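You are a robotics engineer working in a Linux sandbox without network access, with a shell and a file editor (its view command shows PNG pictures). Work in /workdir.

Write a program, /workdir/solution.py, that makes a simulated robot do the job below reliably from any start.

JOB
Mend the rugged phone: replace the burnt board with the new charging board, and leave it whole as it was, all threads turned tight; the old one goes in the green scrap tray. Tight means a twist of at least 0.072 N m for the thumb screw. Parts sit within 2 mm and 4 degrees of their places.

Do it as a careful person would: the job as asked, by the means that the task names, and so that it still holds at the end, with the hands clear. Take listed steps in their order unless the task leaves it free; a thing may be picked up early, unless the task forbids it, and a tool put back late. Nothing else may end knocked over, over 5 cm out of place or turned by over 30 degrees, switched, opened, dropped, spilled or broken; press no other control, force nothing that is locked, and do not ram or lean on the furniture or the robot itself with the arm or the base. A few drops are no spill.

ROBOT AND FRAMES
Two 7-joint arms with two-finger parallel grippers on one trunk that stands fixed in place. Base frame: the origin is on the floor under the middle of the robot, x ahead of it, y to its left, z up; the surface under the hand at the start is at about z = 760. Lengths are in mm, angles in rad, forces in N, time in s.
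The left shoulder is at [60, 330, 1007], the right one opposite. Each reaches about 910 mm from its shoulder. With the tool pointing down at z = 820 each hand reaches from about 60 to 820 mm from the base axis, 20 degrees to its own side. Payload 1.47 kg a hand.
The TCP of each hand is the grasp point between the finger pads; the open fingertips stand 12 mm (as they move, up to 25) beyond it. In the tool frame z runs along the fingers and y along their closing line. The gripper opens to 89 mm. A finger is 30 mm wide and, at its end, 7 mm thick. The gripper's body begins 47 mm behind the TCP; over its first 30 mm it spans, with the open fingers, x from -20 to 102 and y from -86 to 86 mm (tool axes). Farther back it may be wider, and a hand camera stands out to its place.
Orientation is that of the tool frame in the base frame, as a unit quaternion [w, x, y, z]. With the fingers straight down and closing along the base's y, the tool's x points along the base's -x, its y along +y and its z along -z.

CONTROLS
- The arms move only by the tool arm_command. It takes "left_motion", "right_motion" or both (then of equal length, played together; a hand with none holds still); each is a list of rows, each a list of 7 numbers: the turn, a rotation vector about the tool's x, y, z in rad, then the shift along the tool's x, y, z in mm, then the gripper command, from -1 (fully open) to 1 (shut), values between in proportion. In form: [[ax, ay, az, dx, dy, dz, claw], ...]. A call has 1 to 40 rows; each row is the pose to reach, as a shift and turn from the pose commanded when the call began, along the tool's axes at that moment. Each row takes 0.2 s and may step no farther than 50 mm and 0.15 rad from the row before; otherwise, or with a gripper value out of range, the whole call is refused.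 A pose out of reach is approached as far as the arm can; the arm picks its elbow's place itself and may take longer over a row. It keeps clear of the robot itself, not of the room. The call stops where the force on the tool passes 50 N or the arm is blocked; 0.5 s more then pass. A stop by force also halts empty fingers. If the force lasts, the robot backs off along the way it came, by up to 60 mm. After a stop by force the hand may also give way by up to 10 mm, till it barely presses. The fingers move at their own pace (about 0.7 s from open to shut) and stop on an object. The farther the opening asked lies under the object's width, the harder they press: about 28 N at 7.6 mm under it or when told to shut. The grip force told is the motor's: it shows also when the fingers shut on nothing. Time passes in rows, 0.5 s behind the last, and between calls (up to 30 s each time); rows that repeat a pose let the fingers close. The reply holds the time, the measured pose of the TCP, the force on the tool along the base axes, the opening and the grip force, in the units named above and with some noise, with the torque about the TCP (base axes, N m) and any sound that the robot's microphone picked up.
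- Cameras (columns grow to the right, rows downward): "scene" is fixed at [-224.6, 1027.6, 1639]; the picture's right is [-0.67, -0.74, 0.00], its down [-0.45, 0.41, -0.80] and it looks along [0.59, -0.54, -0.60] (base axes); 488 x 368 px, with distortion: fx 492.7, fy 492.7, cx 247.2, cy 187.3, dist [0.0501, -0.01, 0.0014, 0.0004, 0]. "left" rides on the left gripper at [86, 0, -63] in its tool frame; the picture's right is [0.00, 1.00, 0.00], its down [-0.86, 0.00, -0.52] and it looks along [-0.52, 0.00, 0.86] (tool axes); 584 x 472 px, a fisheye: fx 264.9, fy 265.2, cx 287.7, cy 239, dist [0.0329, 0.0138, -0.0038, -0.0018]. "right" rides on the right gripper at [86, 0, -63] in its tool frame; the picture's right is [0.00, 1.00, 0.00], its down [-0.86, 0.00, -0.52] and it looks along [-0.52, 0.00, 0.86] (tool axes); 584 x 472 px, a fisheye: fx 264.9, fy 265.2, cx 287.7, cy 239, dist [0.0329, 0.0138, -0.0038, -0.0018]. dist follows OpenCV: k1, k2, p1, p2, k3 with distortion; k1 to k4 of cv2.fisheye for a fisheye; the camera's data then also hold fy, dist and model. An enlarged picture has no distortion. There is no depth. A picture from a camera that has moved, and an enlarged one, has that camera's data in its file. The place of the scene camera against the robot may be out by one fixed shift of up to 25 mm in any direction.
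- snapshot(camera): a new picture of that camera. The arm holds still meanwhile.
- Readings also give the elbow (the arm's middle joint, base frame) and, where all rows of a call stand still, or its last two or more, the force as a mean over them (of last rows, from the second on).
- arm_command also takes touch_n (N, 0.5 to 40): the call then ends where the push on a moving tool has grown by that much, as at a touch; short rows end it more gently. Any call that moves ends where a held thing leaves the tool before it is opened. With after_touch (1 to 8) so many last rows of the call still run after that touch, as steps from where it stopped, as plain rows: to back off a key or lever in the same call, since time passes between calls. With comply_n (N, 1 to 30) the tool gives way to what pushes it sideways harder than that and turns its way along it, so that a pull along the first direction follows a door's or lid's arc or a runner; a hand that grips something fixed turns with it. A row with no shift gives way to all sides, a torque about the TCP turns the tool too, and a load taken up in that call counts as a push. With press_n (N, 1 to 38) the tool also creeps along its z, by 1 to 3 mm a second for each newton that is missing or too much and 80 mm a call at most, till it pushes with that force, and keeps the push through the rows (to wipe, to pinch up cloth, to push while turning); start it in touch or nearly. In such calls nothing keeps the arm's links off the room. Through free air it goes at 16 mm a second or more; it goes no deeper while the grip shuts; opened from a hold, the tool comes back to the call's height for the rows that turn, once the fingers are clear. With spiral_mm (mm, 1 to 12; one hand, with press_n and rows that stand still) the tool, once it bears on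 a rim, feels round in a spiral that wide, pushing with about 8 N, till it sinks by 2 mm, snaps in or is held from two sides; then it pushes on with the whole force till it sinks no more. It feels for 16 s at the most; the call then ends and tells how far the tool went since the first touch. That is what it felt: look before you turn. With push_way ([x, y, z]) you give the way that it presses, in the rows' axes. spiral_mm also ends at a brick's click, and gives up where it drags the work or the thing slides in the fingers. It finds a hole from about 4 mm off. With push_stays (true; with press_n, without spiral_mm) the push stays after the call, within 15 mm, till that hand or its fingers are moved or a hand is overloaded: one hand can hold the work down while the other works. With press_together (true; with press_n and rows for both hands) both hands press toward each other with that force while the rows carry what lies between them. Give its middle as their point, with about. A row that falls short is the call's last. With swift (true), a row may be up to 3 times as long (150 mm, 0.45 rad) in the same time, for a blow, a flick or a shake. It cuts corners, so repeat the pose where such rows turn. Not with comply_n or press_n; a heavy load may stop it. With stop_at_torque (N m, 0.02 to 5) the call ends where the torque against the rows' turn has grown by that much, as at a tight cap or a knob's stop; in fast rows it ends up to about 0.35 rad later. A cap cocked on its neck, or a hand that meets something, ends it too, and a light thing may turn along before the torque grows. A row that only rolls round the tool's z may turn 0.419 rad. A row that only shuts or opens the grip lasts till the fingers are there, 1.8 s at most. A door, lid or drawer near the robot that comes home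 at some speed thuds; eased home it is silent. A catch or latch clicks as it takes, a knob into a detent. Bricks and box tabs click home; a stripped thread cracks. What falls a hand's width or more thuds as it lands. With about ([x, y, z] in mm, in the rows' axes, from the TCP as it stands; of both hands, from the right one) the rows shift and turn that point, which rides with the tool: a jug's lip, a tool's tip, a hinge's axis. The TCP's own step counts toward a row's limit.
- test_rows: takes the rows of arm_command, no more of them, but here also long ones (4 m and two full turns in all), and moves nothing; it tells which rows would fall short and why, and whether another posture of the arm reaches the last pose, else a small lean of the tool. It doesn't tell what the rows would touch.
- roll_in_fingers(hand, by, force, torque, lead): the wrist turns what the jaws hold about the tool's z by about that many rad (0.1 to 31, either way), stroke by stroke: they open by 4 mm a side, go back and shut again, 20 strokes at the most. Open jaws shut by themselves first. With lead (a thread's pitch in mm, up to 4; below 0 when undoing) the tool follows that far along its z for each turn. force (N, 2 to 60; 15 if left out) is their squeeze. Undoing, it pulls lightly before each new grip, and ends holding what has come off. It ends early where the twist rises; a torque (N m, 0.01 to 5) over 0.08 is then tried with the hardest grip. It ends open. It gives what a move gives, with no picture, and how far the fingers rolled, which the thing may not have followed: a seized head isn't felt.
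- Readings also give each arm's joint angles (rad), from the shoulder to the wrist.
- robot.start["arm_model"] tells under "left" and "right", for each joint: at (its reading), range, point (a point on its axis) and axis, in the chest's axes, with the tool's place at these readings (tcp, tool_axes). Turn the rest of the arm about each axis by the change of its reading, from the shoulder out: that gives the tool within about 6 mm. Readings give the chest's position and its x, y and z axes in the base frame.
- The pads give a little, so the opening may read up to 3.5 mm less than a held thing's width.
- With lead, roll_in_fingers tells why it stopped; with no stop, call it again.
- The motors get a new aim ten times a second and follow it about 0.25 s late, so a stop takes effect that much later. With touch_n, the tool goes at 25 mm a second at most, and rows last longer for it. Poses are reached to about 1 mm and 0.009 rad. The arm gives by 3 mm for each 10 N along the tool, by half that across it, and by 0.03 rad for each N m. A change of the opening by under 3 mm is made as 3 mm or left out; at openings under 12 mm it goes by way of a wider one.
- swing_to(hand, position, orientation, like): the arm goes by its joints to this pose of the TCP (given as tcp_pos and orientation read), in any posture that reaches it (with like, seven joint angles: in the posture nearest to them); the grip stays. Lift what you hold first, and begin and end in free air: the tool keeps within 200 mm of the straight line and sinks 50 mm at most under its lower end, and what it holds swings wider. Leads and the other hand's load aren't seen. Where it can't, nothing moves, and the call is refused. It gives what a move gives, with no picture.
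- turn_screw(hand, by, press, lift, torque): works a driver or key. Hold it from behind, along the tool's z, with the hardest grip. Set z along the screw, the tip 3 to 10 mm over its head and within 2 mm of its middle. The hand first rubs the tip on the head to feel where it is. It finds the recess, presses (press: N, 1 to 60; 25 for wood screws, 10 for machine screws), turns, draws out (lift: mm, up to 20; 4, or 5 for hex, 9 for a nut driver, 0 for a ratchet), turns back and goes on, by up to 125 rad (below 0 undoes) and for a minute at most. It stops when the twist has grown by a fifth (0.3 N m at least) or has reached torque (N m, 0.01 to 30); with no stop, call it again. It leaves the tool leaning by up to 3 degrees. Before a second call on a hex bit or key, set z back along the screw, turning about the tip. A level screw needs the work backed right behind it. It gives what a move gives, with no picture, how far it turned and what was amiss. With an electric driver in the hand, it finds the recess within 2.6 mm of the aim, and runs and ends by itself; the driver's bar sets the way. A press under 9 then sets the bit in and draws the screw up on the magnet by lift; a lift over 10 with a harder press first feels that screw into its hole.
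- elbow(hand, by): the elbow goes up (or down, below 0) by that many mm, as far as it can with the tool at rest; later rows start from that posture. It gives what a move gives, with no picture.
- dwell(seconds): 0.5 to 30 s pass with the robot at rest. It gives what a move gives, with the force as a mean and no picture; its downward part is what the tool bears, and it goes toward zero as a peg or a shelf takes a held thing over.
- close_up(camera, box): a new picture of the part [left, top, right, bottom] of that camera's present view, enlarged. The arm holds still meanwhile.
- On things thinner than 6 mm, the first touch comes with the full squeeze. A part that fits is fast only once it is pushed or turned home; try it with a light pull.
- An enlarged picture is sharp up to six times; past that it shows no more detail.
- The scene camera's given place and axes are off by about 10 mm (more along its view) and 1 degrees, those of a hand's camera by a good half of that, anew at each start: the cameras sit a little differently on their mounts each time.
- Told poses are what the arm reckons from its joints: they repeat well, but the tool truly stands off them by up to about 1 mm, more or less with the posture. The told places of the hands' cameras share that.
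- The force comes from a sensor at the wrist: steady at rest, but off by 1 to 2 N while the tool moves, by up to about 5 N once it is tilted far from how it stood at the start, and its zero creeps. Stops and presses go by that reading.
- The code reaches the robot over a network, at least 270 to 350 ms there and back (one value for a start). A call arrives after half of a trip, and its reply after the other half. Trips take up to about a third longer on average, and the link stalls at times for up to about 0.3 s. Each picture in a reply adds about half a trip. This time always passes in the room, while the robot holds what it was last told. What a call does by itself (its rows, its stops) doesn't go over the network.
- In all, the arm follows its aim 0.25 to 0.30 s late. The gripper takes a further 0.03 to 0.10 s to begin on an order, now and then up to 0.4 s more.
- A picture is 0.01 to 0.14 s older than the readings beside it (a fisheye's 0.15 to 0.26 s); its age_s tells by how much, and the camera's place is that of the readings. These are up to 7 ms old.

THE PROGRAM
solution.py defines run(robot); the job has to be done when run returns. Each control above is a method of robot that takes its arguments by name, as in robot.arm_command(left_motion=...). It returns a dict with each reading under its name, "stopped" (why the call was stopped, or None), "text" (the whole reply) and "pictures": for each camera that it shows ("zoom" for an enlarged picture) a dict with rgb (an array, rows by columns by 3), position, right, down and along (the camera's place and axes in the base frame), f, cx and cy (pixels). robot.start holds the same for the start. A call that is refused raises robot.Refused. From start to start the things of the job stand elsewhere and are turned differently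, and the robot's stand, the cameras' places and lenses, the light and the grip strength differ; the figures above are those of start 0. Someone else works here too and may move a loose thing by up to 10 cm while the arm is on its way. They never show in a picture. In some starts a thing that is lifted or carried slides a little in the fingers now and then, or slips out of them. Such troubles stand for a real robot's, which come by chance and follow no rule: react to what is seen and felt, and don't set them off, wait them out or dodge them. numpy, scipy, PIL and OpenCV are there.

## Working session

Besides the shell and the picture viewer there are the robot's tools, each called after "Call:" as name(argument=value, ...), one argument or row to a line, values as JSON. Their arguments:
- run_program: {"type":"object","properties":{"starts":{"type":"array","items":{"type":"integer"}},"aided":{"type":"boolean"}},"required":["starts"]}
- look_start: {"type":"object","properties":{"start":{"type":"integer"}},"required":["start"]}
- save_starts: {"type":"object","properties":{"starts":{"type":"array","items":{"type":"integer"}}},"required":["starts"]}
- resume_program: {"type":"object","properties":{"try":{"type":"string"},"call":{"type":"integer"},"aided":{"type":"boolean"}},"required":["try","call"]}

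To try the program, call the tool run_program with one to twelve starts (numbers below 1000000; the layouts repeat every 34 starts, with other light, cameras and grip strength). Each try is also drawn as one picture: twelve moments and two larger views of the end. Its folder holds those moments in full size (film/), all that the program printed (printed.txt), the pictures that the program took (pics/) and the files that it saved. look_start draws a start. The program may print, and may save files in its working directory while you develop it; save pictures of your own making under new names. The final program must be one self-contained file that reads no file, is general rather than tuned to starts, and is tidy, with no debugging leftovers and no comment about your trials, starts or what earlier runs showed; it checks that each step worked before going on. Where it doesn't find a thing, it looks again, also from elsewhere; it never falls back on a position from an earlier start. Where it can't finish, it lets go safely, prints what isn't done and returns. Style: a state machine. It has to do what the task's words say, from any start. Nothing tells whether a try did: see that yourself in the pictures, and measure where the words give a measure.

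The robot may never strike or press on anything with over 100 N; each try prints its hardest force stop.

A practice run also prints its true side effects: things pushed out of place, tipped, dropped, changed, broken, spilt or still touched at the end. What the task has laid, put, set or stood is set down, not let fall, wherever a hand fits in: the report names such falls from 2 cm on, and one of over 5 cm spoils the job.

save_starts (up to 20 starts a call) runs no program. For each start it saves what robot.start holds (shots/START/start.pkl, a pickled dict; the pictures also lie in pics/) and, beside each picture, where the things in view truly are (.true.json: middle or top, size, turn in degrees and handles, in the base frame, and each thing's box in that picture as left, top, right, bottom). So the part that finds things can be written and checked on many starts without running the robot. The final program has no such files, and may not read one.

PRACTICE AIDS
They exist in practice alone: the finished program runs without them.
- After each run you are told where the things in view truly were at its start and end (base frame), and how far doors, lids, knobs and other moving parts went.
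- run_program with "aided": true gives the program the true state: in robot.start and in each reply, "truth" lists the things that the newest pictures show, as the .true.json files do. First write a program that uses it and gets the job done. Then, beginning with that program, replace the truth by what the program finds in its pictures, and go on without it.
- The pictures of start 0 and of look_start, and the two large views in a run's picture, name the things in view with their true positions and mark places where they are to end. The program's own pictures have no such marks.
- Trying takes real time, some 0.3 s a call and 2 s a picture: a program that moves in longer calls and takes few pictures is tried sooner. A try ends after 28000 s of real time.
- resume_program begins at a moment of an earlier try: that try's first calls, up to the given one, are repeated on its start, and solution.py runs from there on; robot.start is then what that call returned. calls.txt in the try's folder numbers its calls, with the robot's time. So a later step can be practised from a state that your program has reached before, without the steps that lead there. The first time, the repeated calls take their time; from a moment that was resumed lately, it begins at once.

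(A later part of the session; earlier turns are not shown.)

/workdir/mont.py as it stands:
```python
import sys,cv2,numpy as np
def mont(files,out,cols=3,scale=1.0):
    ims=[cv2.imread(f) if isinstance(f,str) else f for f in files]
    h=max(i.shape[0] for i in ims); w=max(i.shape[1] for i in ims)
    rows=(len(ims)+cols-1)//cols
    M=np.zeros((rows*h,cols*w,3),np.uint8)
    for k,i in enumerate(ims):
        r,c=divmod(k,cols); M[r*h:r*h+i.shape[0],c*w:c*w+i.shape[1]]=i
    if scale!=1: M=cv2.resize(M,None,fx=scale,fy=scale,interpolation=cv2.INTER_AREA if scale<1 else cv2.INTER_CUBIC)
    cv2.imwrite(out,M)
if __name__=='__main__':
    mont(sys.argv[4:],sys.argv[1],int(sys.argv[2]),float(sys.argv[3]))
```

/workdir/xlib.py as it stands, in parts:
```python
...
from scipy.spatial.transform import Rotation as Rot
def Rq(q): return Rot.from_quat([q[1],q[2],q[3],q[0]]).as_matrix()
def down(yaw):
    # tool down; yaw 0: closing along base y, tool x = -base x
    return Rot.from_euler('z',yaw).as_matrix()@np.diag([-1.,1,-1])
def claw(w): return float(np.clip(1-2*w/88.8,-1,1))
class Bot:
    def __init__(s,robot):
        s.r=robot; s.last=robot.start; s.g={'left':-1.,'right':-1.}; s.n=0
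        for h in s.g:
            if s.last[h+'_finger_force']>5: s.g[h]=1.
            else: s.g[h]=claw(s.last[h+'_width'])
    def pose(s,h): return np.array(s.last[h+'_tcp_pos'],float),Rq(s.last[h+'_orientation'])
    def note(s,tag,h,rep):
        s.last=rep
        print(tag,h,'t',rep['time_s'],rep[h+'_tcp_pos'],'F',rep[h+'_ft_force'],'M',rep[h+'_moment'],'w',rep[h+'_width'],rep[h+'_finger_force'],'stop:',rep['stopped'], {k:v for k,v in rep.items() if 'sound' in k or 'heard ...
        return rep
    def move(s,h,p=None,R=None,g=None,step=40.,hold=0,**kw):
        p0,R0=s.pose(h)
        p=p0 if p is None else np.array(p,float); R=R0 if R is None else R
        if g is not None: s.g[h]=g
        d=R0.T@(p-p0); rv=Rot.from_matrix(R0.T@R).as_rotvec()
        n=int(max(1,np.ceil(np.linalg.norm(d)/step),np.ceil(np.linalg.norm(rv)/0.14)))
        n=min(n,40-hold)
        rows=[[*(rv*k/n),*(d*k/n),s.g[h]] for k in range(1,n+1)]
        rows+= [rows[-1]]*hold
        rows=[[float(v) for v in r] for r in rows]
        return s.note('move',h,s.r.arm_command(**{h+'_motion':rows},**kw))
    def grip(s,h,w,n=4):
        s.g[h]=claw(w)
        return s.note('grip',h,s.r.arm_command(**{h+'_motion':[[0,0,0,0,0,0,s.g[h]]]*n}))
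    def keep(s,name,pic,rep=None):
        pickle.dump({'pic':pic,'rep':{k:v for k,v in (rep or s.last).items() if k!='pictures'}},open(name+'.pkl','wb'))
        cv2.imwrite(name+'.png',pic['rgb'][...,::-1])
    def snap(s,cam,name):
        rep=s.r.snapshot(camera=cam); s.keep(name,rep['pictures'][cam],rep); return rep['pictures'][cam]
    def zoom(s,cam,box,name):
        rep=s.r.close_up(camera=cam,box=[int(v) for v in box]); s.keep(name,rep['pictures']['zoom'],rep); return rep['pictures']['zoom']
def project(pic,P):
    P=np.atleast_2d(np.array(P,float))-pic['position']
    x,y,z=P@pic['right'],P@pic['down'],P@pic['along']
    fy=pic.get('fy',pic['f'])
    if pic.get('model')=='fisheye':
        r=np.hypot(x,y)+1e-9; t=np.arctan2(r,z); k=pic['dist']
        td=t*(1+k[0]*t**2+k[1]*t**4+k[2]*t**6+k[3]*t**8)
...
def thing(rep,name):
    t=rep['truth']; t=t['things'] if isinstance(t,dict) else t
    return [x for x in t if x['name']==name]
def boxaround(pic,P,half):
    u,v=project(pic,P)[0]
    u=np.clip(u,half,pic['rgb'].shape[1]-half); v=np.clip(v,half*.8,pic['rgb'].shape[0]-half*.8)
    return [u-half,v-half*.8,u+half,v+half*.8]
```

View /workdir/v/a.png

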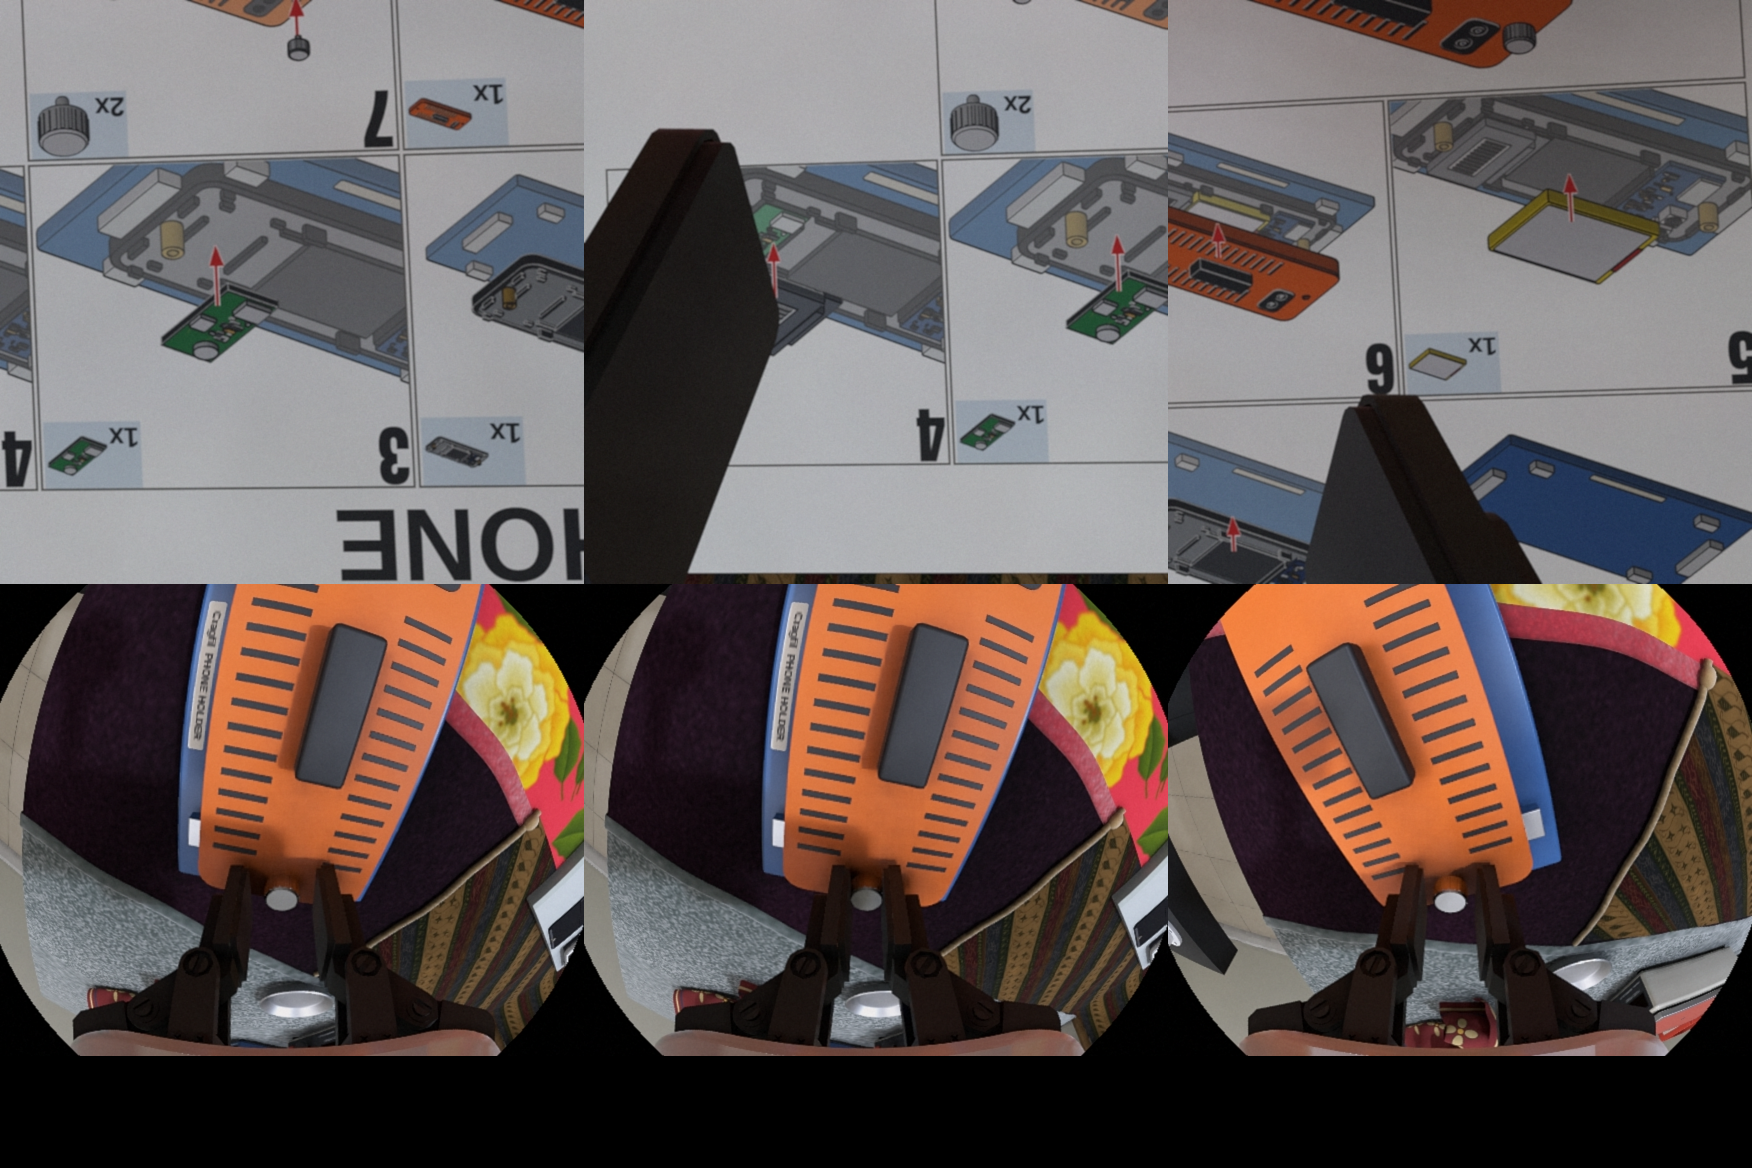

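```bash
cd /workdir; cat >> xlib.py <<'E'
def tell(robot,names,cam='right'):
    rep=robot.snapshot(camera=cam)
    for n in names:
        for t in thing(rep,n): print('   TRUE',n,t.get('centre'),t.get('size'),t.get('yaw'),t.get('tilt'),t.get('foot_top_z'))
    return rep
def extra(rep): print('   ',{k:v for k,v in rep.items() if not (k.startswith(('left','right','chest')) or k in('pictures','truth','text','time_s'))})
E
cat > x3.py <<'E'
def run(robot):
    b=Bot(robot)
    for i in range(3):
        rep=robot.roll_in_fingers(hand='right',by=-10,lead=-0.7,force=25); extra(rep); b.note('roll','right',rep)
        tell(robot,['thumb screw'])
        if rep['right_finger_force']>5: break
    b.snap('right','after_roll')
E
cat xlib.py x3.py > solution.py
```

```text
(no output)
```

Call:
resume_program(
  try="004_start0",
  call=39,
  aided=true,
)

```text
start 0: the program ran to its end; ended at 204 s after 5 calls; force stops 0; side effects: rp screw1 is still touched; picture: runs/005_start0/film.png
truly, at the start (base frame, mm): phone holder middle [541.0, -2.0, 769.0], turned -64.0 degrees; rugged phone middle [541.0, -2.0, 783.0], turned -64.0 degrees; charging board middle [676.0, 279.0, 774.0], turned -82.0 degrees; back shell middle [541.0, -2.0, 794.0], turned -64.0 degrees; thumb screw middle [507.0, 67.0, 797.0], turned -64.0 degrees; thumb screw middle [575.0, -71.0, 797.0], turned -64.0 degrees; green scrap tray top [490.0, 213.0, 764.0], turned -95.0 degrees; scrap tray middle [490.0, 213.0, 772.0], turned -95.0 degrees; red cloth middle [609.0, -368.0, 786.0], its own corners [[618.0, -289.0, 762.0], [630.0, -373.0, 775.0], [559.0, -437.0, 760.0], [539.0, -471.0, 812.0]], 22% lying open; screw dish middle [715.0, -225.0, 767.0], turned -90.0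 degrees; spare part tray middle [675.0, 243.0, 767.0], turned -82.0 degrees
truly, at the end (base frame, mm): phone holder middle [541.0, -2.0, 769.0], turned -64.0 degrees; rugged phone middle [541.0, -2.0, 783.0], turned -64.0 degrees; charging board middle [676.0, 279.0, 774.0], turned -82.0 degrees; back shell middle [541.0, -2.0, 794.0], turned -64.0 degrees; thumb screw middle [507.0, 67.0, 797.0], turned -64.0 degrees; thumb screw middle [575.0, -72.0, 805.0], turned -163.0 degrees; green scrap tray top [490.0, 213.0, 764.0], turned -95.0 degrees; screw dish middle [715.0, -225.0, 767.0], turned -90.0 degrees; red cloth middle [609.0, -368.0, 786.0], its own corners [[618.0, -289.0, 762.0], [630.0, -373.0, 775.0], [559.0, -437.0, 760.0], [539.0, -471.0, 812.0]], 22% lying open; scrap tray middle [490.0, 213.0, 772.0], turned -95.0 degrees; spare part tray middle [675.0, 243.0, 767.0], turned -82.0 degrees; temperature dial middle [813.0, -328.0, 790.0], turned to 0.0 degrees (shut 0.0, open 120.0); warming plate switch middle [822.0, -365.0, 791.0], turned to -12.0 degrees (shut -12.0, open 12.0); wallet flap middle [939.0, 45.0, 773.0], turned to 0.0 degrees (shut 178.0, open 0.0); flat bit middle [914.0, 146.0, 776.0], turned -93.0 degrees; rugged phone leaflet middle [631.0, 590.0, 893.0], turned -85.0 degrees
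truly, parts that move: temperature dial turns from 0 (shut) to 120 (open) degrees: 0 at the start, 0 to 0 on the way, 0 at the end; warming plate switch turns from -12 (shut) to 12 (open) degrees: -12 at the start, -12 to -12 on the way, -12 at the end; charger switch turns from -12 (shut) to 12 (open) degrees: -12 at the start, -12 to -12 on the way, -12 at the end; wallet flap turns from 178 (shut) to 0 (open) degrees: 0 at the start, 0 to 0 on the way, 0 at the end
    {'stopped': None, 'fingers rolled': -10.001, 'strokes': 5}
roll right t 170.4 [574.8, -71.3, 824.0] F [-0.3, -0.2, 0.1] M [0.02, -0.05, 0.0] w 21.9 0.1 stop: None {}
   TRUE thumb screw [507.0, 67.0, 797.0] [14.0, 14.0, 16.0] -64.0 0 [789.0, 805.0]
   TRUE thumb screw [574.0, -71.0, 799.0] [14.0, 14.0, 16.0] 116.0 0 [792.0, 807.0]
    {'stopped': 'it has come off its thread and is still held', 'fingers rolled': -7.679, 'strokes': 3}
roll right t 202.6 [575.1, -71.7, 830.8] F [-0.2, 0.0, 0.1] M [-0.01, -0.05, 0.0] w 14.0 27.9 stop: it has come off its thread and is still held {}
   TRUE thumb screw [507.0, 67.0, 797.0] [14.0, 14.0, 16.0] -64.0 0 [789.0, 805.0]
   TRUE thumb screw [575.0, -72.0, 805.0] [14.0, 14.0, 16.0] -163.0 0 [798.0, 813.0]
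```

```bash
cd /workdir
python3 - <<'E'
s=open('/workdir/xlib.py').read()
s=s.replace("""        for h in s.g:
            if s.last""","""        s.cmd={h:s.pose(h) for h in s.g}
        for h in s.g:
            if s.last""")
a=s.index("    def move("); e=s.index("    def grip(")
s=s[:a]+'''    def move(s,h,p=None,R=None,g=None,step=40.,hold=0,**kw):
        p0,R0=s.cmd[h]
        p=p0 if p is None else np.array(p,float); R=R0 if R is None else R
        if g is not None: s.g[h]=g
        d=R0.T@(p-p0); rv=Rot.from_matrix(R0.T@R).as_rotvec()
        n=int(max(1,np.ceil(np.linalg.norm(d)/step),np.ceil(np.linalg.norm(rv)/0.14)))
        n=min(n,40-hold)
        rows=[[*(rv*k/n),*(d*k/n),s.g[h]] for k in range(1,n+1)]
        rows+= [rows[-1]]*hold
        rows=[[float(v) for v in r] for r in rows]
        rep=s.note('move%s'%np.round(p,1),h,s.r.arm_command(**{h+'_motion':rows},**kw))
        if rep['stopped']:
            pm,Rm=s.pose(h)
            if 'line' in rep['stopped'] and np.linalg.norm(d)>0.1:
                t=(pm-p0)@(p-p0)/(d@d); s.cmd[h]=(p0+t*(p-p0),R0@Rot.from_rotvec(rv*t).as_matrix())
            else: s.cmd[h]=(pm,Rm)
        else: s.cmd[h]=(p,R)
        return rep
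    def spin(s,h,by,pre=0,dz=0,**kw):
        n=int(np.ceil(abs(by)/0.41))
        rows=[[0,0,0,0,0,0,s.g[h]]]*pre+[[0,0,float(by*k/n),0,0,float(dz*k/n),s.g[h]] for k in range(1,n+1)]
        rep=s.note('spin %.2f'%by,h,s.r.arm_command(**{h+'_motion':rows},**kw))
        p0,R0=s.cmd[h]; s.cmd[h]=(p0+R0[:,2]*dz,R0@Rot.from_euler('z',by).as_matrix())
        if rep['stopped']: s.cmd[h]=s.pose(h)
        print('    j',rep[h+'_joint angles'],rep[h+'_orientation'])
        return rep
'''+s[e:]
open('/workdir/xlib.py','w').write(s)
E
cat > x4.py <<'E'
def run(robot):
    b=Bot(robot); h='right'
    ph=thing(robot.start,'rugged phone')[0]; c=np.array(ph['centre']); yaw=np.radians(ph['yaw'])
    ax=np.array([np.cos(yaw),np.sin(yaw),0])
    for k,sg in enumerate((1,-1)):
        s=c+sg*77*ax
        b.move(h,[s[0],s[1],850],down(-1.2) if k==0 else None,g=claw(24))
        j=b.last[h+'_joint angles'][6]
        b.spin(h,2.8-j)
        b.move(h,[s[0],s[1],822],step=15)
        for i in range(6):
            b.g[h]=claw(5)
            b.spin(h,-5.6,pre=1)
            if i>=4: tell(robot,['thumb screw','back shell'])
            if i==5: break
            b.g[h]=claw(23)
            b.spin(h,5.6,pre=1)
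            b.move(h,[s[0],s[1],822+0.62*(i+1)])
        z=b.cmd[h][0][2]
        b.move(h,[s[0],s[1],z+5],step=2,hold=2)
        tell(robot,['thumb screw','back shell'])
        b.move(h,[s[0],s[1],z+.5],step=2,hold=2)
        b.grip(h,24,1)
        b.move(h,[s[0],s[1],850])
        tell(robot,['thumb screw','back shell'])
    b.move(h,[c[0],c[1],850],down(yaw),g=claw(30))
    b.snap(h,'loose')
    b.move(h,[c[0],c[1],823],step=15)
    b.grip(h,0,1)
    for z in (825,828,832,850):
        b.move(h,[c[0],c[1],z],step=3,hold=2,touch_n=15)
        tell(robot,['thumb screw','back shell','rugged phone'])
    b.snap(h,'lifted')
    b.zoom('scene',[290,125,375,195],'lifted_s')
E
cat xlib.py x4.py > solution.py
```

```text
(no output)
```

Call:
run_program(
  starts=[0],
  aided=true,
)

```text
start 0: the program ran to its end; ended at 151 s after 68 calls; force stops 0; side effects: rp shell is still touched; picture: runs/006_start0/film.png
truly, at the start (base frame, mm): phone holder middle [541.0, -2.0, 769.0], turned -64.0 degrees; rugged phone middle [541.0, -2.0, 783.0], turned -64.0 degrees; charging board middle [676.0, 279.0, 774.0], turned -82.0 degrees; back shell middle [541.0, -2.0, 794.0], turned -64.0 degrees; thumb screw middle [507.0, 67.0, 797.0], turned -64.0 degrees; thumb screw middle [575.0, -71.0, 797.0], turned -64.0 degrees; green scrap tray top [490.0, 213.0, 764.0], turned -95.0 degrees; scrap tray middle [490.0, 213.0, 772.0], turned -95.0 degrees; red cloth middle [609.0, -368.0, 786.0], its own corners [[618.0, -289.0, 762.0], [630.0, -373.0, 775.0], [559.0, -437.0, 760.0], [539.0, -471.0, 812.0]], 22% lying open; screw dish middle [715.0, -225.0, 767.0], turned -90.0 degrees; spare part tray middle [675.0, 243.0, 767.0], turned -82.0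 degrees
truly, at the end (base frame, mm): phone holder middle [541.0, -2.0, 769.0], turned -64.0 degrees; rugged phone middle [541.0, -2.0, 783.0], turned -64.0 degrees; charging board middle [676.0, 279.0, 774.0], turned -82.0 degrees; back shell middle [541.0, -2.0, 821.0], turned -64.0 degrees; thumb screw middle [508.0, 68.0, 824.0], turned 62.0 degrees; thumb screw middle [575.0, -71.0, 824.0], turned 60.0 degrees; green scrap tray top [490.0, 213.0, 764.0], turned -95.0 degrees; scrap tray middle [490.0, 213.0, 772.0], turned -95.0 degrees; spare part tray middle [675.0, 243.0, 767.0], turned -82.0 degrees; screw dish middle [715.0, -225.0, 767.0], turned -90.0 degrees; red cloth middle [609.0, -368.0, 786.0], its own corners [[618.0, -289.0, 762.0], [630.0, -373.0, 775.0], [559.0, -437.0, 760.0], [539.0, -471.0, 812.0]], 22% lying open; star bit middle [912.0, 108.0, 776.0], turned -93.0 degrees; cross bit middle [914.0, 116.0, 776.0], turned -93.0 degrees; flat bit middle [913.0, 123.0, 776.0], turned -93.0 degrees; star bit middle [913.0, 131.0, 776.0], turned -93.0 degrees; wallet flap middle [939.0, 45.0, 773.0], turned to 0.0 degrees (shut 178.0, open 0.0)
truly, parts that move: temperature dial turns from 0 (shut) to 120 (open) degrees: 0 at the start, 0 to 0 on the way, 0 at the end; warming plate switch turns from -12 (shut) to 12 (open) degrees: -12 at the start, -12 to -12 on the way, -12 at the end; wallet flap turns from 178 (shut) to 0 (open) degrees: 0 at the start, 0 to 0 on the way, 0 at the end
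] F [-0.2, 0.1, 0.0] M [-0.03, -0.04, 0.0] w 24.0 0.0 stop: None {}
   TRUE thumb screw [508.0, 67.0, 800.0] [14.0, 14.0, 16.0] 63.0 0 [793.0, 808.0]
   TRUE thumb screw [575.0, -71.0, 800.0] [14.0, 14.0, 16.0] 60.0 0 [793.0, 808.0]
   TRUE back shell [541.0, -2.0, 794.0] [172.0, 76.0, 26.0] -64.0 0 [781.0, 807.0]
move[541.  -2. 850.] right t 136.5 [540.9, -1.8, 850.0] F [-0.3, 0.1, 0.0] M [-0.02, -0.04, -0.01] w 30.0 0.2 stop: None {}
move[541.  -2. 823.] right t 138.4 [540.4, -1.5, 822.6] F [-0.2, 0.1, 0.3] M [-0.01, -0.03, 0.0] w 30.0 0.0 stop: None {}
grip right t 139.7 [540.6, -1.9, 822.9] F [0.0, 0.1, 0.2] M [-0.02, -0.02, 0.0] w 15.9 27.9 stop: None {}
move[541.  -2. 825.] right t 141.2 [541.0, -1.7, 824.7] F [-0.3, 0.1, -0.3] M [-0.02, -0.05, 0.0] w 15.9 27.6 stop: None {}
   TRUE thumb screw [508.0, 67.0, 800.0] [14.0, 14.0, 16.0] 63.0 0 [793.0, 808.0]
   TRUE thumb screw [575.0, -71.0, 800.0] [14.0, 14.0, 16.0] 60.0 0 [793.0, 808.0]
   TRUE back shell [541.0, -2.0, 796.0] [172.0, 76.0, 26.0] -64.0 0 [783.0, 809.0]
   TRUE rugged phone [541.0, -2.0, 783.0] [172.0, 76.0, 21.0] -64.0 0 [772.0, 793.0]
move[541.  -2. 828.] right t 143.4 [540.8, -1.6, 827.7] F [-0.4, 0.1, -0.4] M [-0.02, -0.06, 0.0] w 15.9 27.8 stop: None {}
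   TRUE thumb screw [508.0, 68.0, 802.0] [14.0, 14.0, 16.0] 63.0 0 [794.0, 810.0]
   TRUE thumb screw [575.0, -71.0, 802.0] [14.0, 14.0, 16.0] 60.0 0 [794.0, 810.0]
   TRUE back shell [541.0, -2.0, 799.0] [172.0, 76.0, 26.0] -64.0 0 [786.0, 812.0]
   TRUE rugged phone [541.0, -2.0, 783.0] [172.0, 76.0, 21.0] -64.0 0 [772.0, 793.0]
move[541.  -2. 832.] right t 145.6 [540.7, -1.9, 831.4] F [-0.2, 0.1, -0.6] M [-0.02, -0.05, -0.01] w 15.9 27.4 stop: None {}
   TRUE thumb screw [508.0, 67.0, 806.0] [14.0, 14.0, 16.0] 63.0 0 [798.0, 814.0]
   TRUE thumb screw [575.0, -71.0, 806.0] [14.0, 14.0, 16.0] 60.0 0 [798.0, 814.0]
   TRUE back shell [541.0, -2.0, 803.0] [172.0, 76.0, 26.0] -64.0 0 [790.0, 816.0]
   TRUE rugged phone [541.0, -2.0, 783.0] [172.0, 76.0, 21.0] -64.0 0 [772.0, 793.0]
move[541.  -2. 850.] right t 148.7 [541.3, -1.6, 849.2] F [-0.1, -0.1, -0.6] M [0.01, -0.03, -0.01] w 15.9 27.6 stop: None {}
   TRUE thumb screw [508.0, 68.0, 824.0] [14.0, 14.0, 16.0] 62.0 0 [816.0, 832.0]
   TRUE thumb screw [575.0, -71.0, 824.0] [14.0, 14.0, 16.0] 60.0 0 [816.0, 832.0]
   TRUE back shell [541.0, -2.0, 821.0] [172.0, 76.0, 26.0] -64.0 0 [808.0, 834.0]
   TRUE rugged phone [541.0, -2.0, 783.0] [172.0, 76.0, 21.0] -64.0 0 [772.0, 793.0]
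```

```bash
cd /workdir; cut -c1-170 runs/006_start0/printed.txt
```

```text
move[574.8 -71.2 850. ] right t 2.6 [574.7, -70.4, 849.7] F [0.1, 0.1, 0.1] M [0.01, 0.0, 0.0] w 23.5 0.1 stop: None {}
spin 4.64 right t 6.0 [574.6, -71.4, 849.8] F [-0.2, -0.1, 0.0] M [0.01, -0.02, 0.0] w 23.5 0.0 stop: None {}
    j [1.433, 1.166, -1.45, 1.662, 1.171, 1.422, 2.529] [0.0, -0.217, 0.976, -0.002]
move[574.8 -71.2 822. ] right t 7.3 [575.2, -71.4, 822.5] F [-0.1, -0.1, 0.1] M [0.01, -0.01, 0.0] w 23.5 0.1 stop: None {}
spin -5.60 right t 11.4 [575.0, -71.2, 823.1] F [1.2, -1.2, 2.6] M [-0.06, -0.07, -0.01] w 14.3 21.2 stop: None {}
    j [1.07, 0.651, -0.721, 1.745, 0.517, 0.941, -2.761] [0.002, 0.12, 0.993, 0.0]
spin 5.60 right t 15.5 [575.2, -71.0, 822.5] F [-0.1, 0.0, 0.0] M [0.0, -0.01, 0.0] w 23.2 0.0 stop: None {}
    j [1.426, 1.203, -1.415, 1.677, 1.213, 1.386, 2.513] [0.0, -0.218, 0.976, -0.001]
move[574.8 -71.2 822.6] right t 16.6 [575.3, -70.7, 822.4] F [0.0, 0.1, -0.1] M [-0.01, -0.01, 0.0] w 23.2 0.1 stop: None {}
spin -5.60 right t 20.7 [574.4, -71.2, 822.4] F [0.3, -0.3, 0.2] M [-0.02, 0.0, -0.01] w 14.3 25.1 stop: None {}
    j [1.077, 0.656, -0.73, 1.745, 0.524, 0.944, -2.765] [0.0, 0.121, 0.993, 0.0]
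spin 5.60 right t 24.9 [574.7, -70.6, 822.6] F [-0.1, 0.1, 0.1] M [-0.02, -0.01, 0.0] w 23.2 0.0 stop: None {}
    j [1.429, 1.206, -1.419, 1.677, 1.215, 1.389, 2.519] [0.0, -0.217, 0.976, -0.002]
move[574.8 -71.2 823.2] right t 26.0 [574.7, -70.8, 822.7] F [-0.1, 0.1, 0.0] M [-0.02, -0.02, 0.0] w 23.2 0.0 stop: None {}
spin -5.60 right t 30.1 [575.3, -71.3, 823.9] F [0.5, -0.2, 3.5] M [0.0, 0.09, -0.01] w 14.0 24.1 stop: None {}
    j [1.08, 0.656, -0.737, 1.744, 0.531, 0.949, -2.773] [0.0, 0.119, 0.993, 0.001]
spin 5.60 right t 34.2 [574.9, -71.3, 822.9] F [0.0, 0.0, 0.0] M [0.0, -0.01, 0.0] w 23.2 0.1 stop: None {}
    j [1.433, 1.21, -1.424, 1.682, 1.223, 1.389, 2.512] [0.002, -0.217, 0.976, -0.001]
move[574.8 -71.2 823.9] right t 35.4 [574.6, -71.1, 824.3] F [-0.1, 0.0, 0.0] M [0.0, -0.02, 0.0] w 23.2 0.2 stop: None {}
spin -5.60 right t 39.7 [574.6, -71.3, 824.7] F [0.3, 1.0, 2.9] M [-0.01, -0.08, -0.01] w 14.3 22.9 stop: None {}
    j [1.089, 0.658, -0.747, 1.745, 0.534, 0.951, -2.773] [0.001, 0.119, 0.993, 0.0]
spin 5.60 right t 43.8 [575.0, -70.7, 823.6] F [0.0, 0.1, 0.0] M [-0.01, -0.01, 0.01] w 22.7 0.0 stop: None {}
    j [1.426, 1.213, -1.426, 1.674, 1.223, 1.401, 2.515] [-0.001, -0.216, 0.976, 0.001]
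move[574.8 -71.2 824.5] right t 44.9 [574.7, -71.6, 824.0] F [-0.1, 0.1, 0.1] M [-0.03, -0.01, 0.0] w 22.7 0.1 stop: None {}
spin -5.60 right t 49.1 [575.1, -71.2, 824.6] F [0.1, 0.3, 1.0] M [-0.02, -0.06, 0.01] w 14.3 25.2 stop: None {}
    j [1.096, 0.661, -0.756, 1.744, 0.545, 0.953, -2.777] [0.001, 0.122, 0.993, 0.001]
   TRUE thumb screw [507.0, 67.0, 797.0] [14.0, 14.0, 16.0] -64.0 0 [789.0, 805.0]
   TRUE thumb screw [575.0, -71.0, 800.0] [14.0, 14.0, 16.0] 99.0 0 [792.0, 808.0]
   TRUE back shell [541.0, -2.0, 794.0] [172.0, 76.0, 26.0] -64.0 0 [781.0, 807.0]
spin 5.60 right t 53.8 [575.2, -71.5, 824.3] F [-0.2, 0.0, -0.1] M [0.0, -0.04, 0.0] w 23.2 0.1 stop: None {}
    j [1.429, 1.216, -1.431, 1.676, 1.225, 1.403, 2.512] [0.0, -0.218, 0.976, -0.002]
move[574.8 -71.2 825.1] right t 54.9 [575.1, -71.4, 825.4] F [-0.2, 0.2, -0.1] M [-0.03, -0.03, -0.01] w 23.2 0.0 stop: None {}
spin -5.60 right t 59.0 [574.7, -70.8, 825.3] F [-0.1, 0.2, 0.7] M [0.0, -0.01, 0.01] w 14.3 25.0 stop: None {}
    j [1.103, 0.668, -0.764, 1.738, 0.546, 0.963, -2.779] [0.001, 0.12, 0.993, -0.002]
   TRUE thumb screw [507.0, 67.0, 797.0] [14.0, 14.0, 16.0] -64.0 0 [789.0, 805.0]
   TRUE thumb screw [575.0, -71.0, 800.0] [14.0, 14.0, 16.0] 60.0 0 [793.0, 808.0]
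   TRUE back shell [541.0, -2.0, 794.0] [172.0, 76.0, 26.0] -64.0 0 [781.0, 807.0]
move[574.8 -71.2 830.1] right t 61.5 [575.0, -71.2, 829.9] F [0.0, 0.0, 0.0] M [0.01, 0.0, -0.01] w 14.3 24.4 stop: None {}
   TRUE thumb screw [507.0, 67.0, 797.0] [14.0, 14.0, 16.0] -64.0 0 [789.0, 805.0]
   TRUE thumb screw [575.0, -71.0, 805.0] [14.0, 14.0, 16.0] 60.0 0 [797.0, 812.0]
   TRUE back shell [541.0, -2.0, 794.0] [172.0, 76.0, 26.0] -64.0 0 [781.0, 807.0]
move[574.8 -71.2 825.6] right t 64.0 [575.1, -70.8, 825.2] F [0.0, 0.0, 0.1] M [0.0, -0.01, 0.0] w 14.3 24.6 stop: None {}
grip right t 65.3 [575.1, -70.8, 825.2] F [0.0, 0.1, 0.0] M [-0.02, 0.0, 0.0] w 24.0 0.0 stop: None {}
move[574.8 -71.2 850. ] right t 66.4 [574.3, -70.9, 849.7] F [-0.1, 0.1, -0.1] M [-0.02, -0.01, 0.0] w 24.0 0.1 stop: None {}
   TRUE thumb screw [507.0, 67.0, 797.0] [14.0, 14.0, 16.0] -64.0 0 [789.0, 805.0]
   TRUE thumb screw [575.0, -71.0, 800.0] [14.0, 14.0, 16.0] 61.0 0 [793.0, 808.0]
   TRUE back shell [541.0, -2.0, 794.0] [172.0, 76.0, 26.0] -64.0 0 [781.0, 807.0]
move[507.2  67.2 850. ] right t 68.7 [508.4, 66.8, 849.8] F [-0.1, -0.4, 0.0] M [0.03, -0.03, 0.0] w 24.0 0.1 stop: None {}
spin 5.28 right t 72.2 [507.9, 67.7, 850.0] F [-0.1, 0.2, 0.0] M [-0.03, -0.02, 0.0] w 24.0 0.0 stop: None {}
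    j [1.616, 1.182, -1.422, 1.552, 1.173, 1.438, 2.513] [0.001, -0.366, 0.93, -0.001]
move[507.2  67.2 822. ] right t 73.5 [507.3, 66.9, 822.0] F [-0.1, -0.1, 0.0] M [0.01, -0.02, 0.0] w 24.0 0.1 stop: None {}
spin -5.60 right t 77.7 [507.9, 67.3, 822.8] F [-0.2, -0.2, 2.6] M [0.06, -0.02, 0.01] w 14.3 23.7 stop: None {}
    j [1.281, 0.721, -0.702, 1.628, 0.531, 0.993, -2.817] [0.0, -0.041, 0.999, -0.001]
spin 5.60 right t 81.8 [507.6, 67.2, 822.4] F [-0.1, 0.0, 0.0] M [-0.01, -0.03, 0.0] w 22.7 0.0 stop: None {}
    j [1.618, 1.216, -1.391, 1.573, 1.211, 1.396, 2.494] [0.001, -0.369, 0.929, -0.001]
move[507.2  67.2 822.6] right t 83.0 [507.7, 67.0, 822.4] F [-0.2, 0.0, -0.1] M [0.0, -0.03, 0.0] w 22.7 0.1 stop: None {}
spin -5.60 right t 87.1 [507.4, 67.5, 822.9] F [0.2, 0.0, 0.4] M [0.01, -0.03, -0.01] w 14.0 25.1 stop: None {}
    j [1.293, 0.719, -0.712, 1.637, 0.539, 0.988, -2.819] [0.002, -0.038, 0.999, 0.001]
spin 5.60 right t 91.3 [507.6, 67.4, 822.4] F [-0.2, 0.2, 0.0] M [-0.03, -0.03, 0.0] w 23.2 0.0 stop: None {}
    j [1.614, 1.216, -1.391, 1.569, 1.211, 1.403, 2.498] [0.0, -0.367, 0.93, 0.0]
move[507.2  67.2 823.2] right t 92.4 [507.6, 67.3, 823.3] F [0.0, 0.0, -0.1] M [0.0, 0.0, -0.01] w 23.2 0.0 stop: None {}
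spin -5.60 right t 96.5 [507.6, 67.2, 823.8] F [-0.5, -0.2, 3.2] M [-0.06, -0.05, -0.01] w 14.3 23.7 stop: None {}
    j [1.293, 0.723, -0.716, 1.63, 0.539, 0.995, -2.819] [0.002, -0.038, 0.999, -0.001]
spin 5.60 right t 100.6 [508.0, 66.8, 823.2] F [0.0, 0.0, 0.0] M [-0.02, -0.02, 0.0] w 22.7 0.0 stop: None {}
    j [1.616, 1.223, -1.4, 1.569, 1.22, 1.41, 2.492] [0.001, -0.368, 0.93, 0.0]
move[507.2  67.2 823.9] right t 101.8 [507.7, 67.0, 824.0] F [0.0, 0.1, 0.0] M [-0.02, -0.01, -0.01] w 22.7 0.1 stop: None {}
spin -5.60 right t 106.0 [507.9, 67.3, 824.5] F [-0.8, -0.4, 3.3] M [-0.12, -0.08, -0.02] w 14.3 25.6 stop: None {}
    j [1.299, 0.726, -0.726, 1.627, 0.552, 1.004, -2.829] [0.0, -0.04, 0.999, 0.001]
spin 5.60 right t 110.3 [507.1, 67.3, 823.5] F [-0.3, 0.1, 0.2] M [-0.01, -0.03, 0.0] w 23.2 0.1 stop: None {}
    j [1.616, 1.225, -1.401, 1.567, 1.22, 1.415, 2.492] [-0.001, -0.368, 0.93, 0.0]
move[507.2  67.2 824.5] right t 111.4 [507.1, 67.3, 824.7] F [-0.3, -0.1, 0.1] M [0.01, -0.04, -0.01] w 23.2 0.0 stop: None {}
spin -5.60 right t 115.5 [507.0, 67.3, 825.5] F [-0.5, -0.5, 3.4] M [-0.01, -0.01, -0.02] w 14.3 24.6 stop: None {}
    j [1.309, 0.724, -0.737, 1.634, 0.559, 0.998, -2.836] [0.002, -0.042, 0.999, 0.001]
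   TRUE thumb screw [508.0, 67.0, 800.0] [14.0, 14.0, 16.0] 102.0 0 [792.0, 808.0]
   TRUE thumb screw [575.0, -71.0, 800.0] [14.0, 14.0, 16.0] 60.0 0 [793.0, 808.0]
   TRUE back shell [541.0, -2.0, 794.0] [172.0, 76.0, 26.0] -64.0 0 [781.0, 807.0]
spin 5.60 right t 120.2 [507.4, 67.4, 824.4] F [-0.2, 0.0, 0.1] M [-0.01, -0.05, 0.0] w 23.2 0.1 stop: None {}
    j [1.618, 1.229, -1.408, 1.566, 1.22, 1.419, 2.496] [0.0, -0.368, 0.93, -0.002]
move[507.2  67.2 825.1] right t 121.4 [507.3, 67.1, 825.3] F [-0.1, 0.0, 0.1] M [-0.01, -0.02, -0.01] w 23.2 0.0 stop: None {}
spin -5.60 right t 125.4 [507.4, 67.3, 825.5] F [-0.2, 0.4, 0.8] M [-0.01, -0.01, -0.01] w 14.0 24.2 stop: None {}
    j [1.311, 0.731, -0.744, 1.627, 0.562, 1.011, -2.834] [0.0, -0.04, 0.999, -0.001]
   TRUE thumb screw [508.0, 67.0, 800.0] [14.0, 14.0, 16.0] 63.0 0 [793.0, 808.0]
   TRUE thumb screw [575.0, -71.0, 800.0] [14.0, 14.0, 16.0] 60.0 0 [793.0, 808.0]
   TRUE back shell [541.0, -2.0, 794.0] [172.0, 76.0, 26.0] -64.0 0 [781.0, 807.0]
move[507.2  67.2 830.1] right t 128.0 [507.2, 67.3, 829.4] F [-0.2, 0.0, 0.0] M [-0.01, -0.04, -0.01] w 14.0 24.6 stop: None {}
   TRUE thumb screw [508.0, 67.0, 804.0] [14.0, 14.0, 16.0] 63.0 0 [796.0, 812.0]
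   TRUE thumb screw [575.0, -71.0, 800.0] [14.0, 14.0, 16.0] 60.0 0 [793.0, 808.0]
   TRUE back shell [541.0, -2.0, 794.0] [172.0, 76.0, 26.0] -64.0 0 [781.0, 807.0]
move[507.2  67.2 825.6] right t 130.5 [507.1, 67.3, 825.3] F [-0.3, 0.1, 0.4] M [-0.01, -0.04, 0.0] w 14.0 24.2 stop: None {}
grip right t 131.9 [507.1, 67.3, 825.3] F [-0.2, 0.1, 0.2] M [-0.02, -0.03, -0.01] w 24.0 0.1 stop: None {}
move[507.2  67.2 850. ] right t 133.1 [507.4, 67.6, 849.7] F [-0.2, 0.1, 0.0] M [-0.03, -0.04, 0.0] w 24.0 0.0 stop: None {}
   TRUE thumb screw [508.0, 67.0, 800.0] [14.0, 14.0, 16.0] 63.0 0 [793.0, 808.0]
   TRUE thumb screw [575.0, -71.0, 800.0] [14.0, 14.0, 16.0] 60.0 0 [793.0, 808.0]
   TRUE back shell [541.0, -2.0, 794.0] [172.0, 76.0, 26.0] -64.0 0 [781.0, 807.0]
move[541.  -2. 850.] right t 136.5 [540.9, -1.8, 850.0] F [-0.3, 0.1, 0.0] M [-0.02, -0.04, -0.01] w 30.0 0.2 stop: None {}
move[541.  -2. 823.] right t 138.4 [540.4, -1.5, 822.6] F [-0.2, 0.1, 0.3] M [-0.01, -0.03, 0.0] w 30.0 0.0 stop: None {}
grip right t 139.7 [540.6, -1.9, 822.9] F [0.0, 0.1, 0.2] M [-0.02, -0.02, 0.0] w 15.9 27.9 stop: None {}
move[541.  -2. 825.] right t 141.2 [541.0, -1.7, 824.7] F [-0.3, 0.1, -0.3] M [-0.02, -0.05, 0.0] w 15.9 27.6 stop: None {}
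   TRUE thumb screw [508.0, 67.0, 800.0] [14.0, 14.0, 16.0] 63.0 0 [793.0, 808.0]
   TRUE thumb screw [575.0, -71.0, 800.0] [14.0, 14.0, 16.0] 60.0 0 [793.0, 808.0]
   TRUE back shell [541.0, -2.0, 796.0] [172.0, 76.0, 26.0] -64.0 0 [783.0, 809.0]
   TRUE rugged phone [541.0, -2.0, 783.0] [172.0, 76.0, 21.0] -64.0 0 [772.0, 793.0]
move[541.  -2. 828.] right t 143.4 [540.8, -1.6, 827.7] F [-0.4, 0.1, -0.4] M [-0.02, -0.06, 0.0] w 15.9 27.8 stop: None {}
   TRUE thumb screw [508.0, 68.0, 802.0] [14.0, 14.0, 16.0] 63.0 0 [794.0, 810.0]
   TRUE thumb screw [575.0, -71.0, 802.0] [14.0, 14.0, 16.0] 60.0 0 [794.0, 810.0]
   TRUE back shell [541.0, -2.0, 799.0] [172.0, 76.0, 26.0] -64.0 0 [786.0, 812.0]
   TRUE rugged phone [541.0, -2.0, 783.0] [172.0, 76.0, 21.0] -64.0 0 [772.0, 793.0]
move[541.  -2. 832.] right t 145.6 [540.7, -1.9, 831.4] F [-0.2, 0.1, -0.6] M [-0.02, -0.05, -0.01] w 15.9 27.4 stop: None {}
   TRUE thumb screw [508.0, 67.0, 806.0] [14.0, 14.0, 16.0] 63.0 0 [798.0, 814.0]
   TRUE thumb screw [575.0, -71.0, 806.0] [14.0, 14.0, 16.0] 60.0 0 [798.0, 814.0]
   TRUE back shell [541.0, -2.0, 803.0] [172.0, 76.0, 26.0] -64.0 0 [790.0, 816.0]
   TRUE rugged phone [541.0, -2.0, 783.0] [172.0, 76.0, 21.0] -64.0 0 [772.0, 793.0]
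move[541.  -2. 850.] right t 148.7 [541.3, -1.6, 849.2] F [-0.1, -0.1, -0.6] M [0.01, -0.03, -0.01] w 15.9 27.6 stop: None {}
   TRUE thumb screw [508.0, 68.0, 824.0] [14.0, 14.0, 16.0] 62.0 0 [816.0, 832.0]
   TRUE thumb screw [575.0, -71.0, 824.0] [14.0, 14.0, 16.0] 60.0 0 [816.0, 832.0]
   TRUE back shell [541.0, -2.0, 821.0] [172.0, 76.0, 26.0] -64.0 0 [808.0, 834.0]
   TRUE rugged phone [541.0, -2.0, 783.0] [172.0, 76.0, 21.0] -64.0 0 [772.0, 793.0]
```

```bash
cd /workdir
python3 - <<'E'
s=open('/workdir/xlib.py').read()
s=s.replace("def Rq(q)","def log(*a): print(*a,file=open('log.txt','a'))\ndef Rq(q)",1)
s=s.replace("print(tag,h,","log(tag,h,").replace("print('    j'","log('    j'").replace("print('   TRUE'","log('   TRUE'")
open('/workdir/xlib.py','w').write(s)
E
cat > x5.py <<'E'
def run(robot):
    b=Bot(robot); h='right'
    c=np.array([541,-2,783.]); yaw=np.radians(-64)
    ax=np.array([np.cos(yaw),np.sin(yaw),0])
    b.move(h,[465,-330,850],down(-np.pi/2))
    b.move(h,[465,-330,808])
    b.move(h,[465,-330,795],step=1.5,touch_n=3)
    b.grip(h,30,1)
    b.move(h,[465,-330,860])
    tell(robot,['thumb screw','back shell'])
    b.snap(h,'parked')
    b.move(h,c+[0,0,100],down(yaw+np.pi/2-0.1),g=-1)
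    p=b.snap(h,'in0')
    rep=robot.snapshot(camera=h)
    for t in rep['truth']:
        if np.linalg.norm(np.array(t.get('centre',[0,0,0]))-c)<120: print(t)
    b.zoom(h,boxaround(p,c,130),'in0_all')
    b.zoom(h,boxaround(p,c+50*ax,55),'in0_a')
    b.zoom(h,boxaround(p,c,55),'in0_b')
    b.zoom(h,boxaround(p,c-50*ax,55),'in0_c')
    b.move(h,c+[0,0,80]+40*ax,down(yaw))
    p=b.snap(h,'in1')
    b.zoom(h,boxaround(p,c+45*ax,70),'in1_a')
    b.zoom(h,boxaround(p,c,70),'in1_b')
    b.move(h,c+[0,0,80]+20*ax,down(yaw-np.pi))
    p=b.snap(h,'in2')
    b.zoom(h,boxaround(p,c+45*ax,70),'in2_a')
    b.zoom(h,boxaround(p,c,70),'in2_b')
E
cat xlib.py x5.py > solution.py
```

```text
(no output)
```

Call:
resume_program(
  try="006_start0",
  call=68,
  aided=true,
)

```text
start 0: the program ran to its end; ended at 181 s after 22 calls; force stops 0; side effects: none; picture: runs/007_start0/film.png
truly, at the start (base frame, mm): phone holder middle [541.0, -2.0, 769.0], turned -64.0 degrees; rugged phone middle [541.0, -2.0, 783.0], turned -64.0 degrees; charging board middle [676.0, 279.0, 774.0], turned -82.0 degrees; back shell middle [541.0, -2.0, 794.0], turned -64.0 degrees; thumb screw middle [507.0, 67.0, 797.0], turned -64.0 degrees; thumb screw middle [575.0, -71.0, 797.0], turned -64.0 degrees; green scrap tray top [490.0, 213.0, 764.0], turned -95.0 degrees; scrap tray middle [490.0, 213.0, 772.0], turned -95.0 degrees; red cloth middle [609.0, -368.0, 786.0], its own corners [[618.0, -289.0, 762.0], [630.0, -373.0, 775.0], [559.0, -437.0, 760.0], [539.0, -471.0, 812.0]], 22% lying open; screw dish middle [715.0, -225.0, 767.0], turned -90.0 degrees; spare part tray middle [675.0, 243.0, 767.0], turned -82.0 degrees
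truly, at the end (base frame, mm): phone holder middle [541.0, -2.0, 769.0], turned -64.0 degrees; rugged phone middle [541.0, -2.0, 783.0], turned -64.0 degrees; charging board middle [676.0, 279.0, 774.0], turned -82.0 degrees; speaker box middle [562.0, -45.0, 787.0], turned -64.0 degrees; thick battery middle [543.0, -5.0, 788.0], turned -64.0 degrees; back shell middle [465.0, -331.0, 773.0], turned -90.0 degrees; thumb screw middle [466.0, -254.0, 776.0], turned 37.0 degrees; thumb screw middle [466.0, -408.0, 776.0], turned 35.0 degrees; green scrap tray top [490.0, 213.0, 764.0], turned -95.0 degrees; scrap tray middle [490.0, 213.0, 772.0], turned -95.0 degrees; screw dish middle [715.0, -225.0, 767.0], turned -90.0 degrees; spare part tray middle [675.0, 243.0, 767.0], turned -82.0 degrees; red cloth middle [609.0, -368.0, 786.0], its own corners [[618.0, -289.0, 762.0], [630.0, -373.0, 775.0], [559.0, -437.0, 760.0], [539.0, -471.0, 812.0]], 22% lying open; wallet flap middle [939.0, 45.0, 773.0], turned to 0.0 degrees (shut 178.0, open 0.0); temperature dial middle [813.0, -328.0, 790.0], turned to 0.0 degrees (shut 0.0, open 120.0); bit wallet middle [945.0, 148.0, 778.0], turned -93.0 degrees
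truly, parts that move: temperature dial turns from 0 (shut) to 120 (open) degrees: 0 at the start, 0 to 0 on the way, 0 at the end; warming plate switch turns from -12 (shut) to 12 (open) degrees: -12 at the start, -12 to -12 on the way, -12 at the end; wallet flap turns from 178 (shut) to 0 (open) degrees: 0 at the start, 0 to 0 on the way, 0 at the end; charger switch turns from -12 (shut) to 12 (open) degrees: -12 at the start, -12 to -12 on the way, -12 at the end; battery clip turns from 0 (shut) to 100 (open) degrees: -0 at the start, -0 to -0 on the way, -0 at the end
{'name': 'phone holder', 'centre': [541.0, -2.0, 769.0], 'size': [210.0, 112.0, 19.0], 'yaw': -64.0, 'tilt': 0, 'foot_top_z': [760.0, 779.0]}
{'name': 'rugged phone', 'centre': [541.0, -2.0, 783.0], 'size': [172.0, 76.0, 21.0], 'yaw': -64.0, 'tilt': 0, 'foot_top_z': [772.0, 793.0]}
{'name': 'speaker box', 'centre': [562.0, -45.0, 787.0], 'size': [44.0, 54.0, 12.0], 'yaw': -64.0, 'tilt': 0, 'foot_top_z': [781.0, 793.0]}
{'name': 'thick battery', 'centre': [543.0, -5.0, 788.0], 'size': [65.0, 54.0, 9.0], 'yaw': -64.0, 'tilt': 0, 'foot_top_z': [784.0, 793.0]}
```

```bash
cd /workdir/runs/007_start0; cut -c1-150 log.txt | head -9;  python3 ../../mont.py ../../v/a.png 3 1 parked.png in0_all.png in0_a.png in0_b.png in0_c.png in1_a.png in1_b.png in2_a.png in2_b.png
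```

```text
move[ 465. -330.  850.] right t 153.1 [464.9, -330.5, 850.3] F [-0.4, 0.2, -0.4] M [-0.03, -0.07, -0.01] w 15.9 28.1 stop: None {}
move[ 465. -330.  808.] right t 154.4 [465.6, -330.6, 808.0] F [-0.2, 0.1, -0.5] M [-0.03, -0.04, 0.0] w 15.9 27.9 stop: None {}
move[ 465. -330.  795.] right t 156.7 [465.4, -330.7, 802.1] F [-0.3, -0.2, 0.3] M [-0.09, -0.05, 0.01] w 15.9 28.2 stop: stopped in row 6 (right hand
grip right t 158.0 [465.4, -330.7, 802.0] F [-0.2, 0.0, 0.2] M [0.0, -0.04, 0.0] w 30.0 0.1 stop: None {}
move[ 465. -330.  860.] right t 159.3 [465.4, -330.6, 860.4] F [-0.1, -0.4, 0.1] M [0.05, -0.02, 0.0] w 30.0 0.0 stop: None {}
   TRUE thumb screw [466.0, -254.0, 776.0] [14.0, 14.0, 16.0] 37.0 0 [768.0, 784.0]
   TRUE thumb screw [466.0, -408.0, 776.0] [14.0, 14.0, 16.0] 35.0 0 [768.0, 784.0]
   TRUE back shell [465.0, -331.0, 773.0] [172.0, 76.0, 26.0] -90.0 0 [760.0, 786.0]
move[541.  -2. 883.] right t 164.4 [540.8, -2.7, 882.3] F [-0.1, 0.1, 0.0] M [-0.02, -0.03, 0.0] w 88.8 0.0 stop: None {}
```

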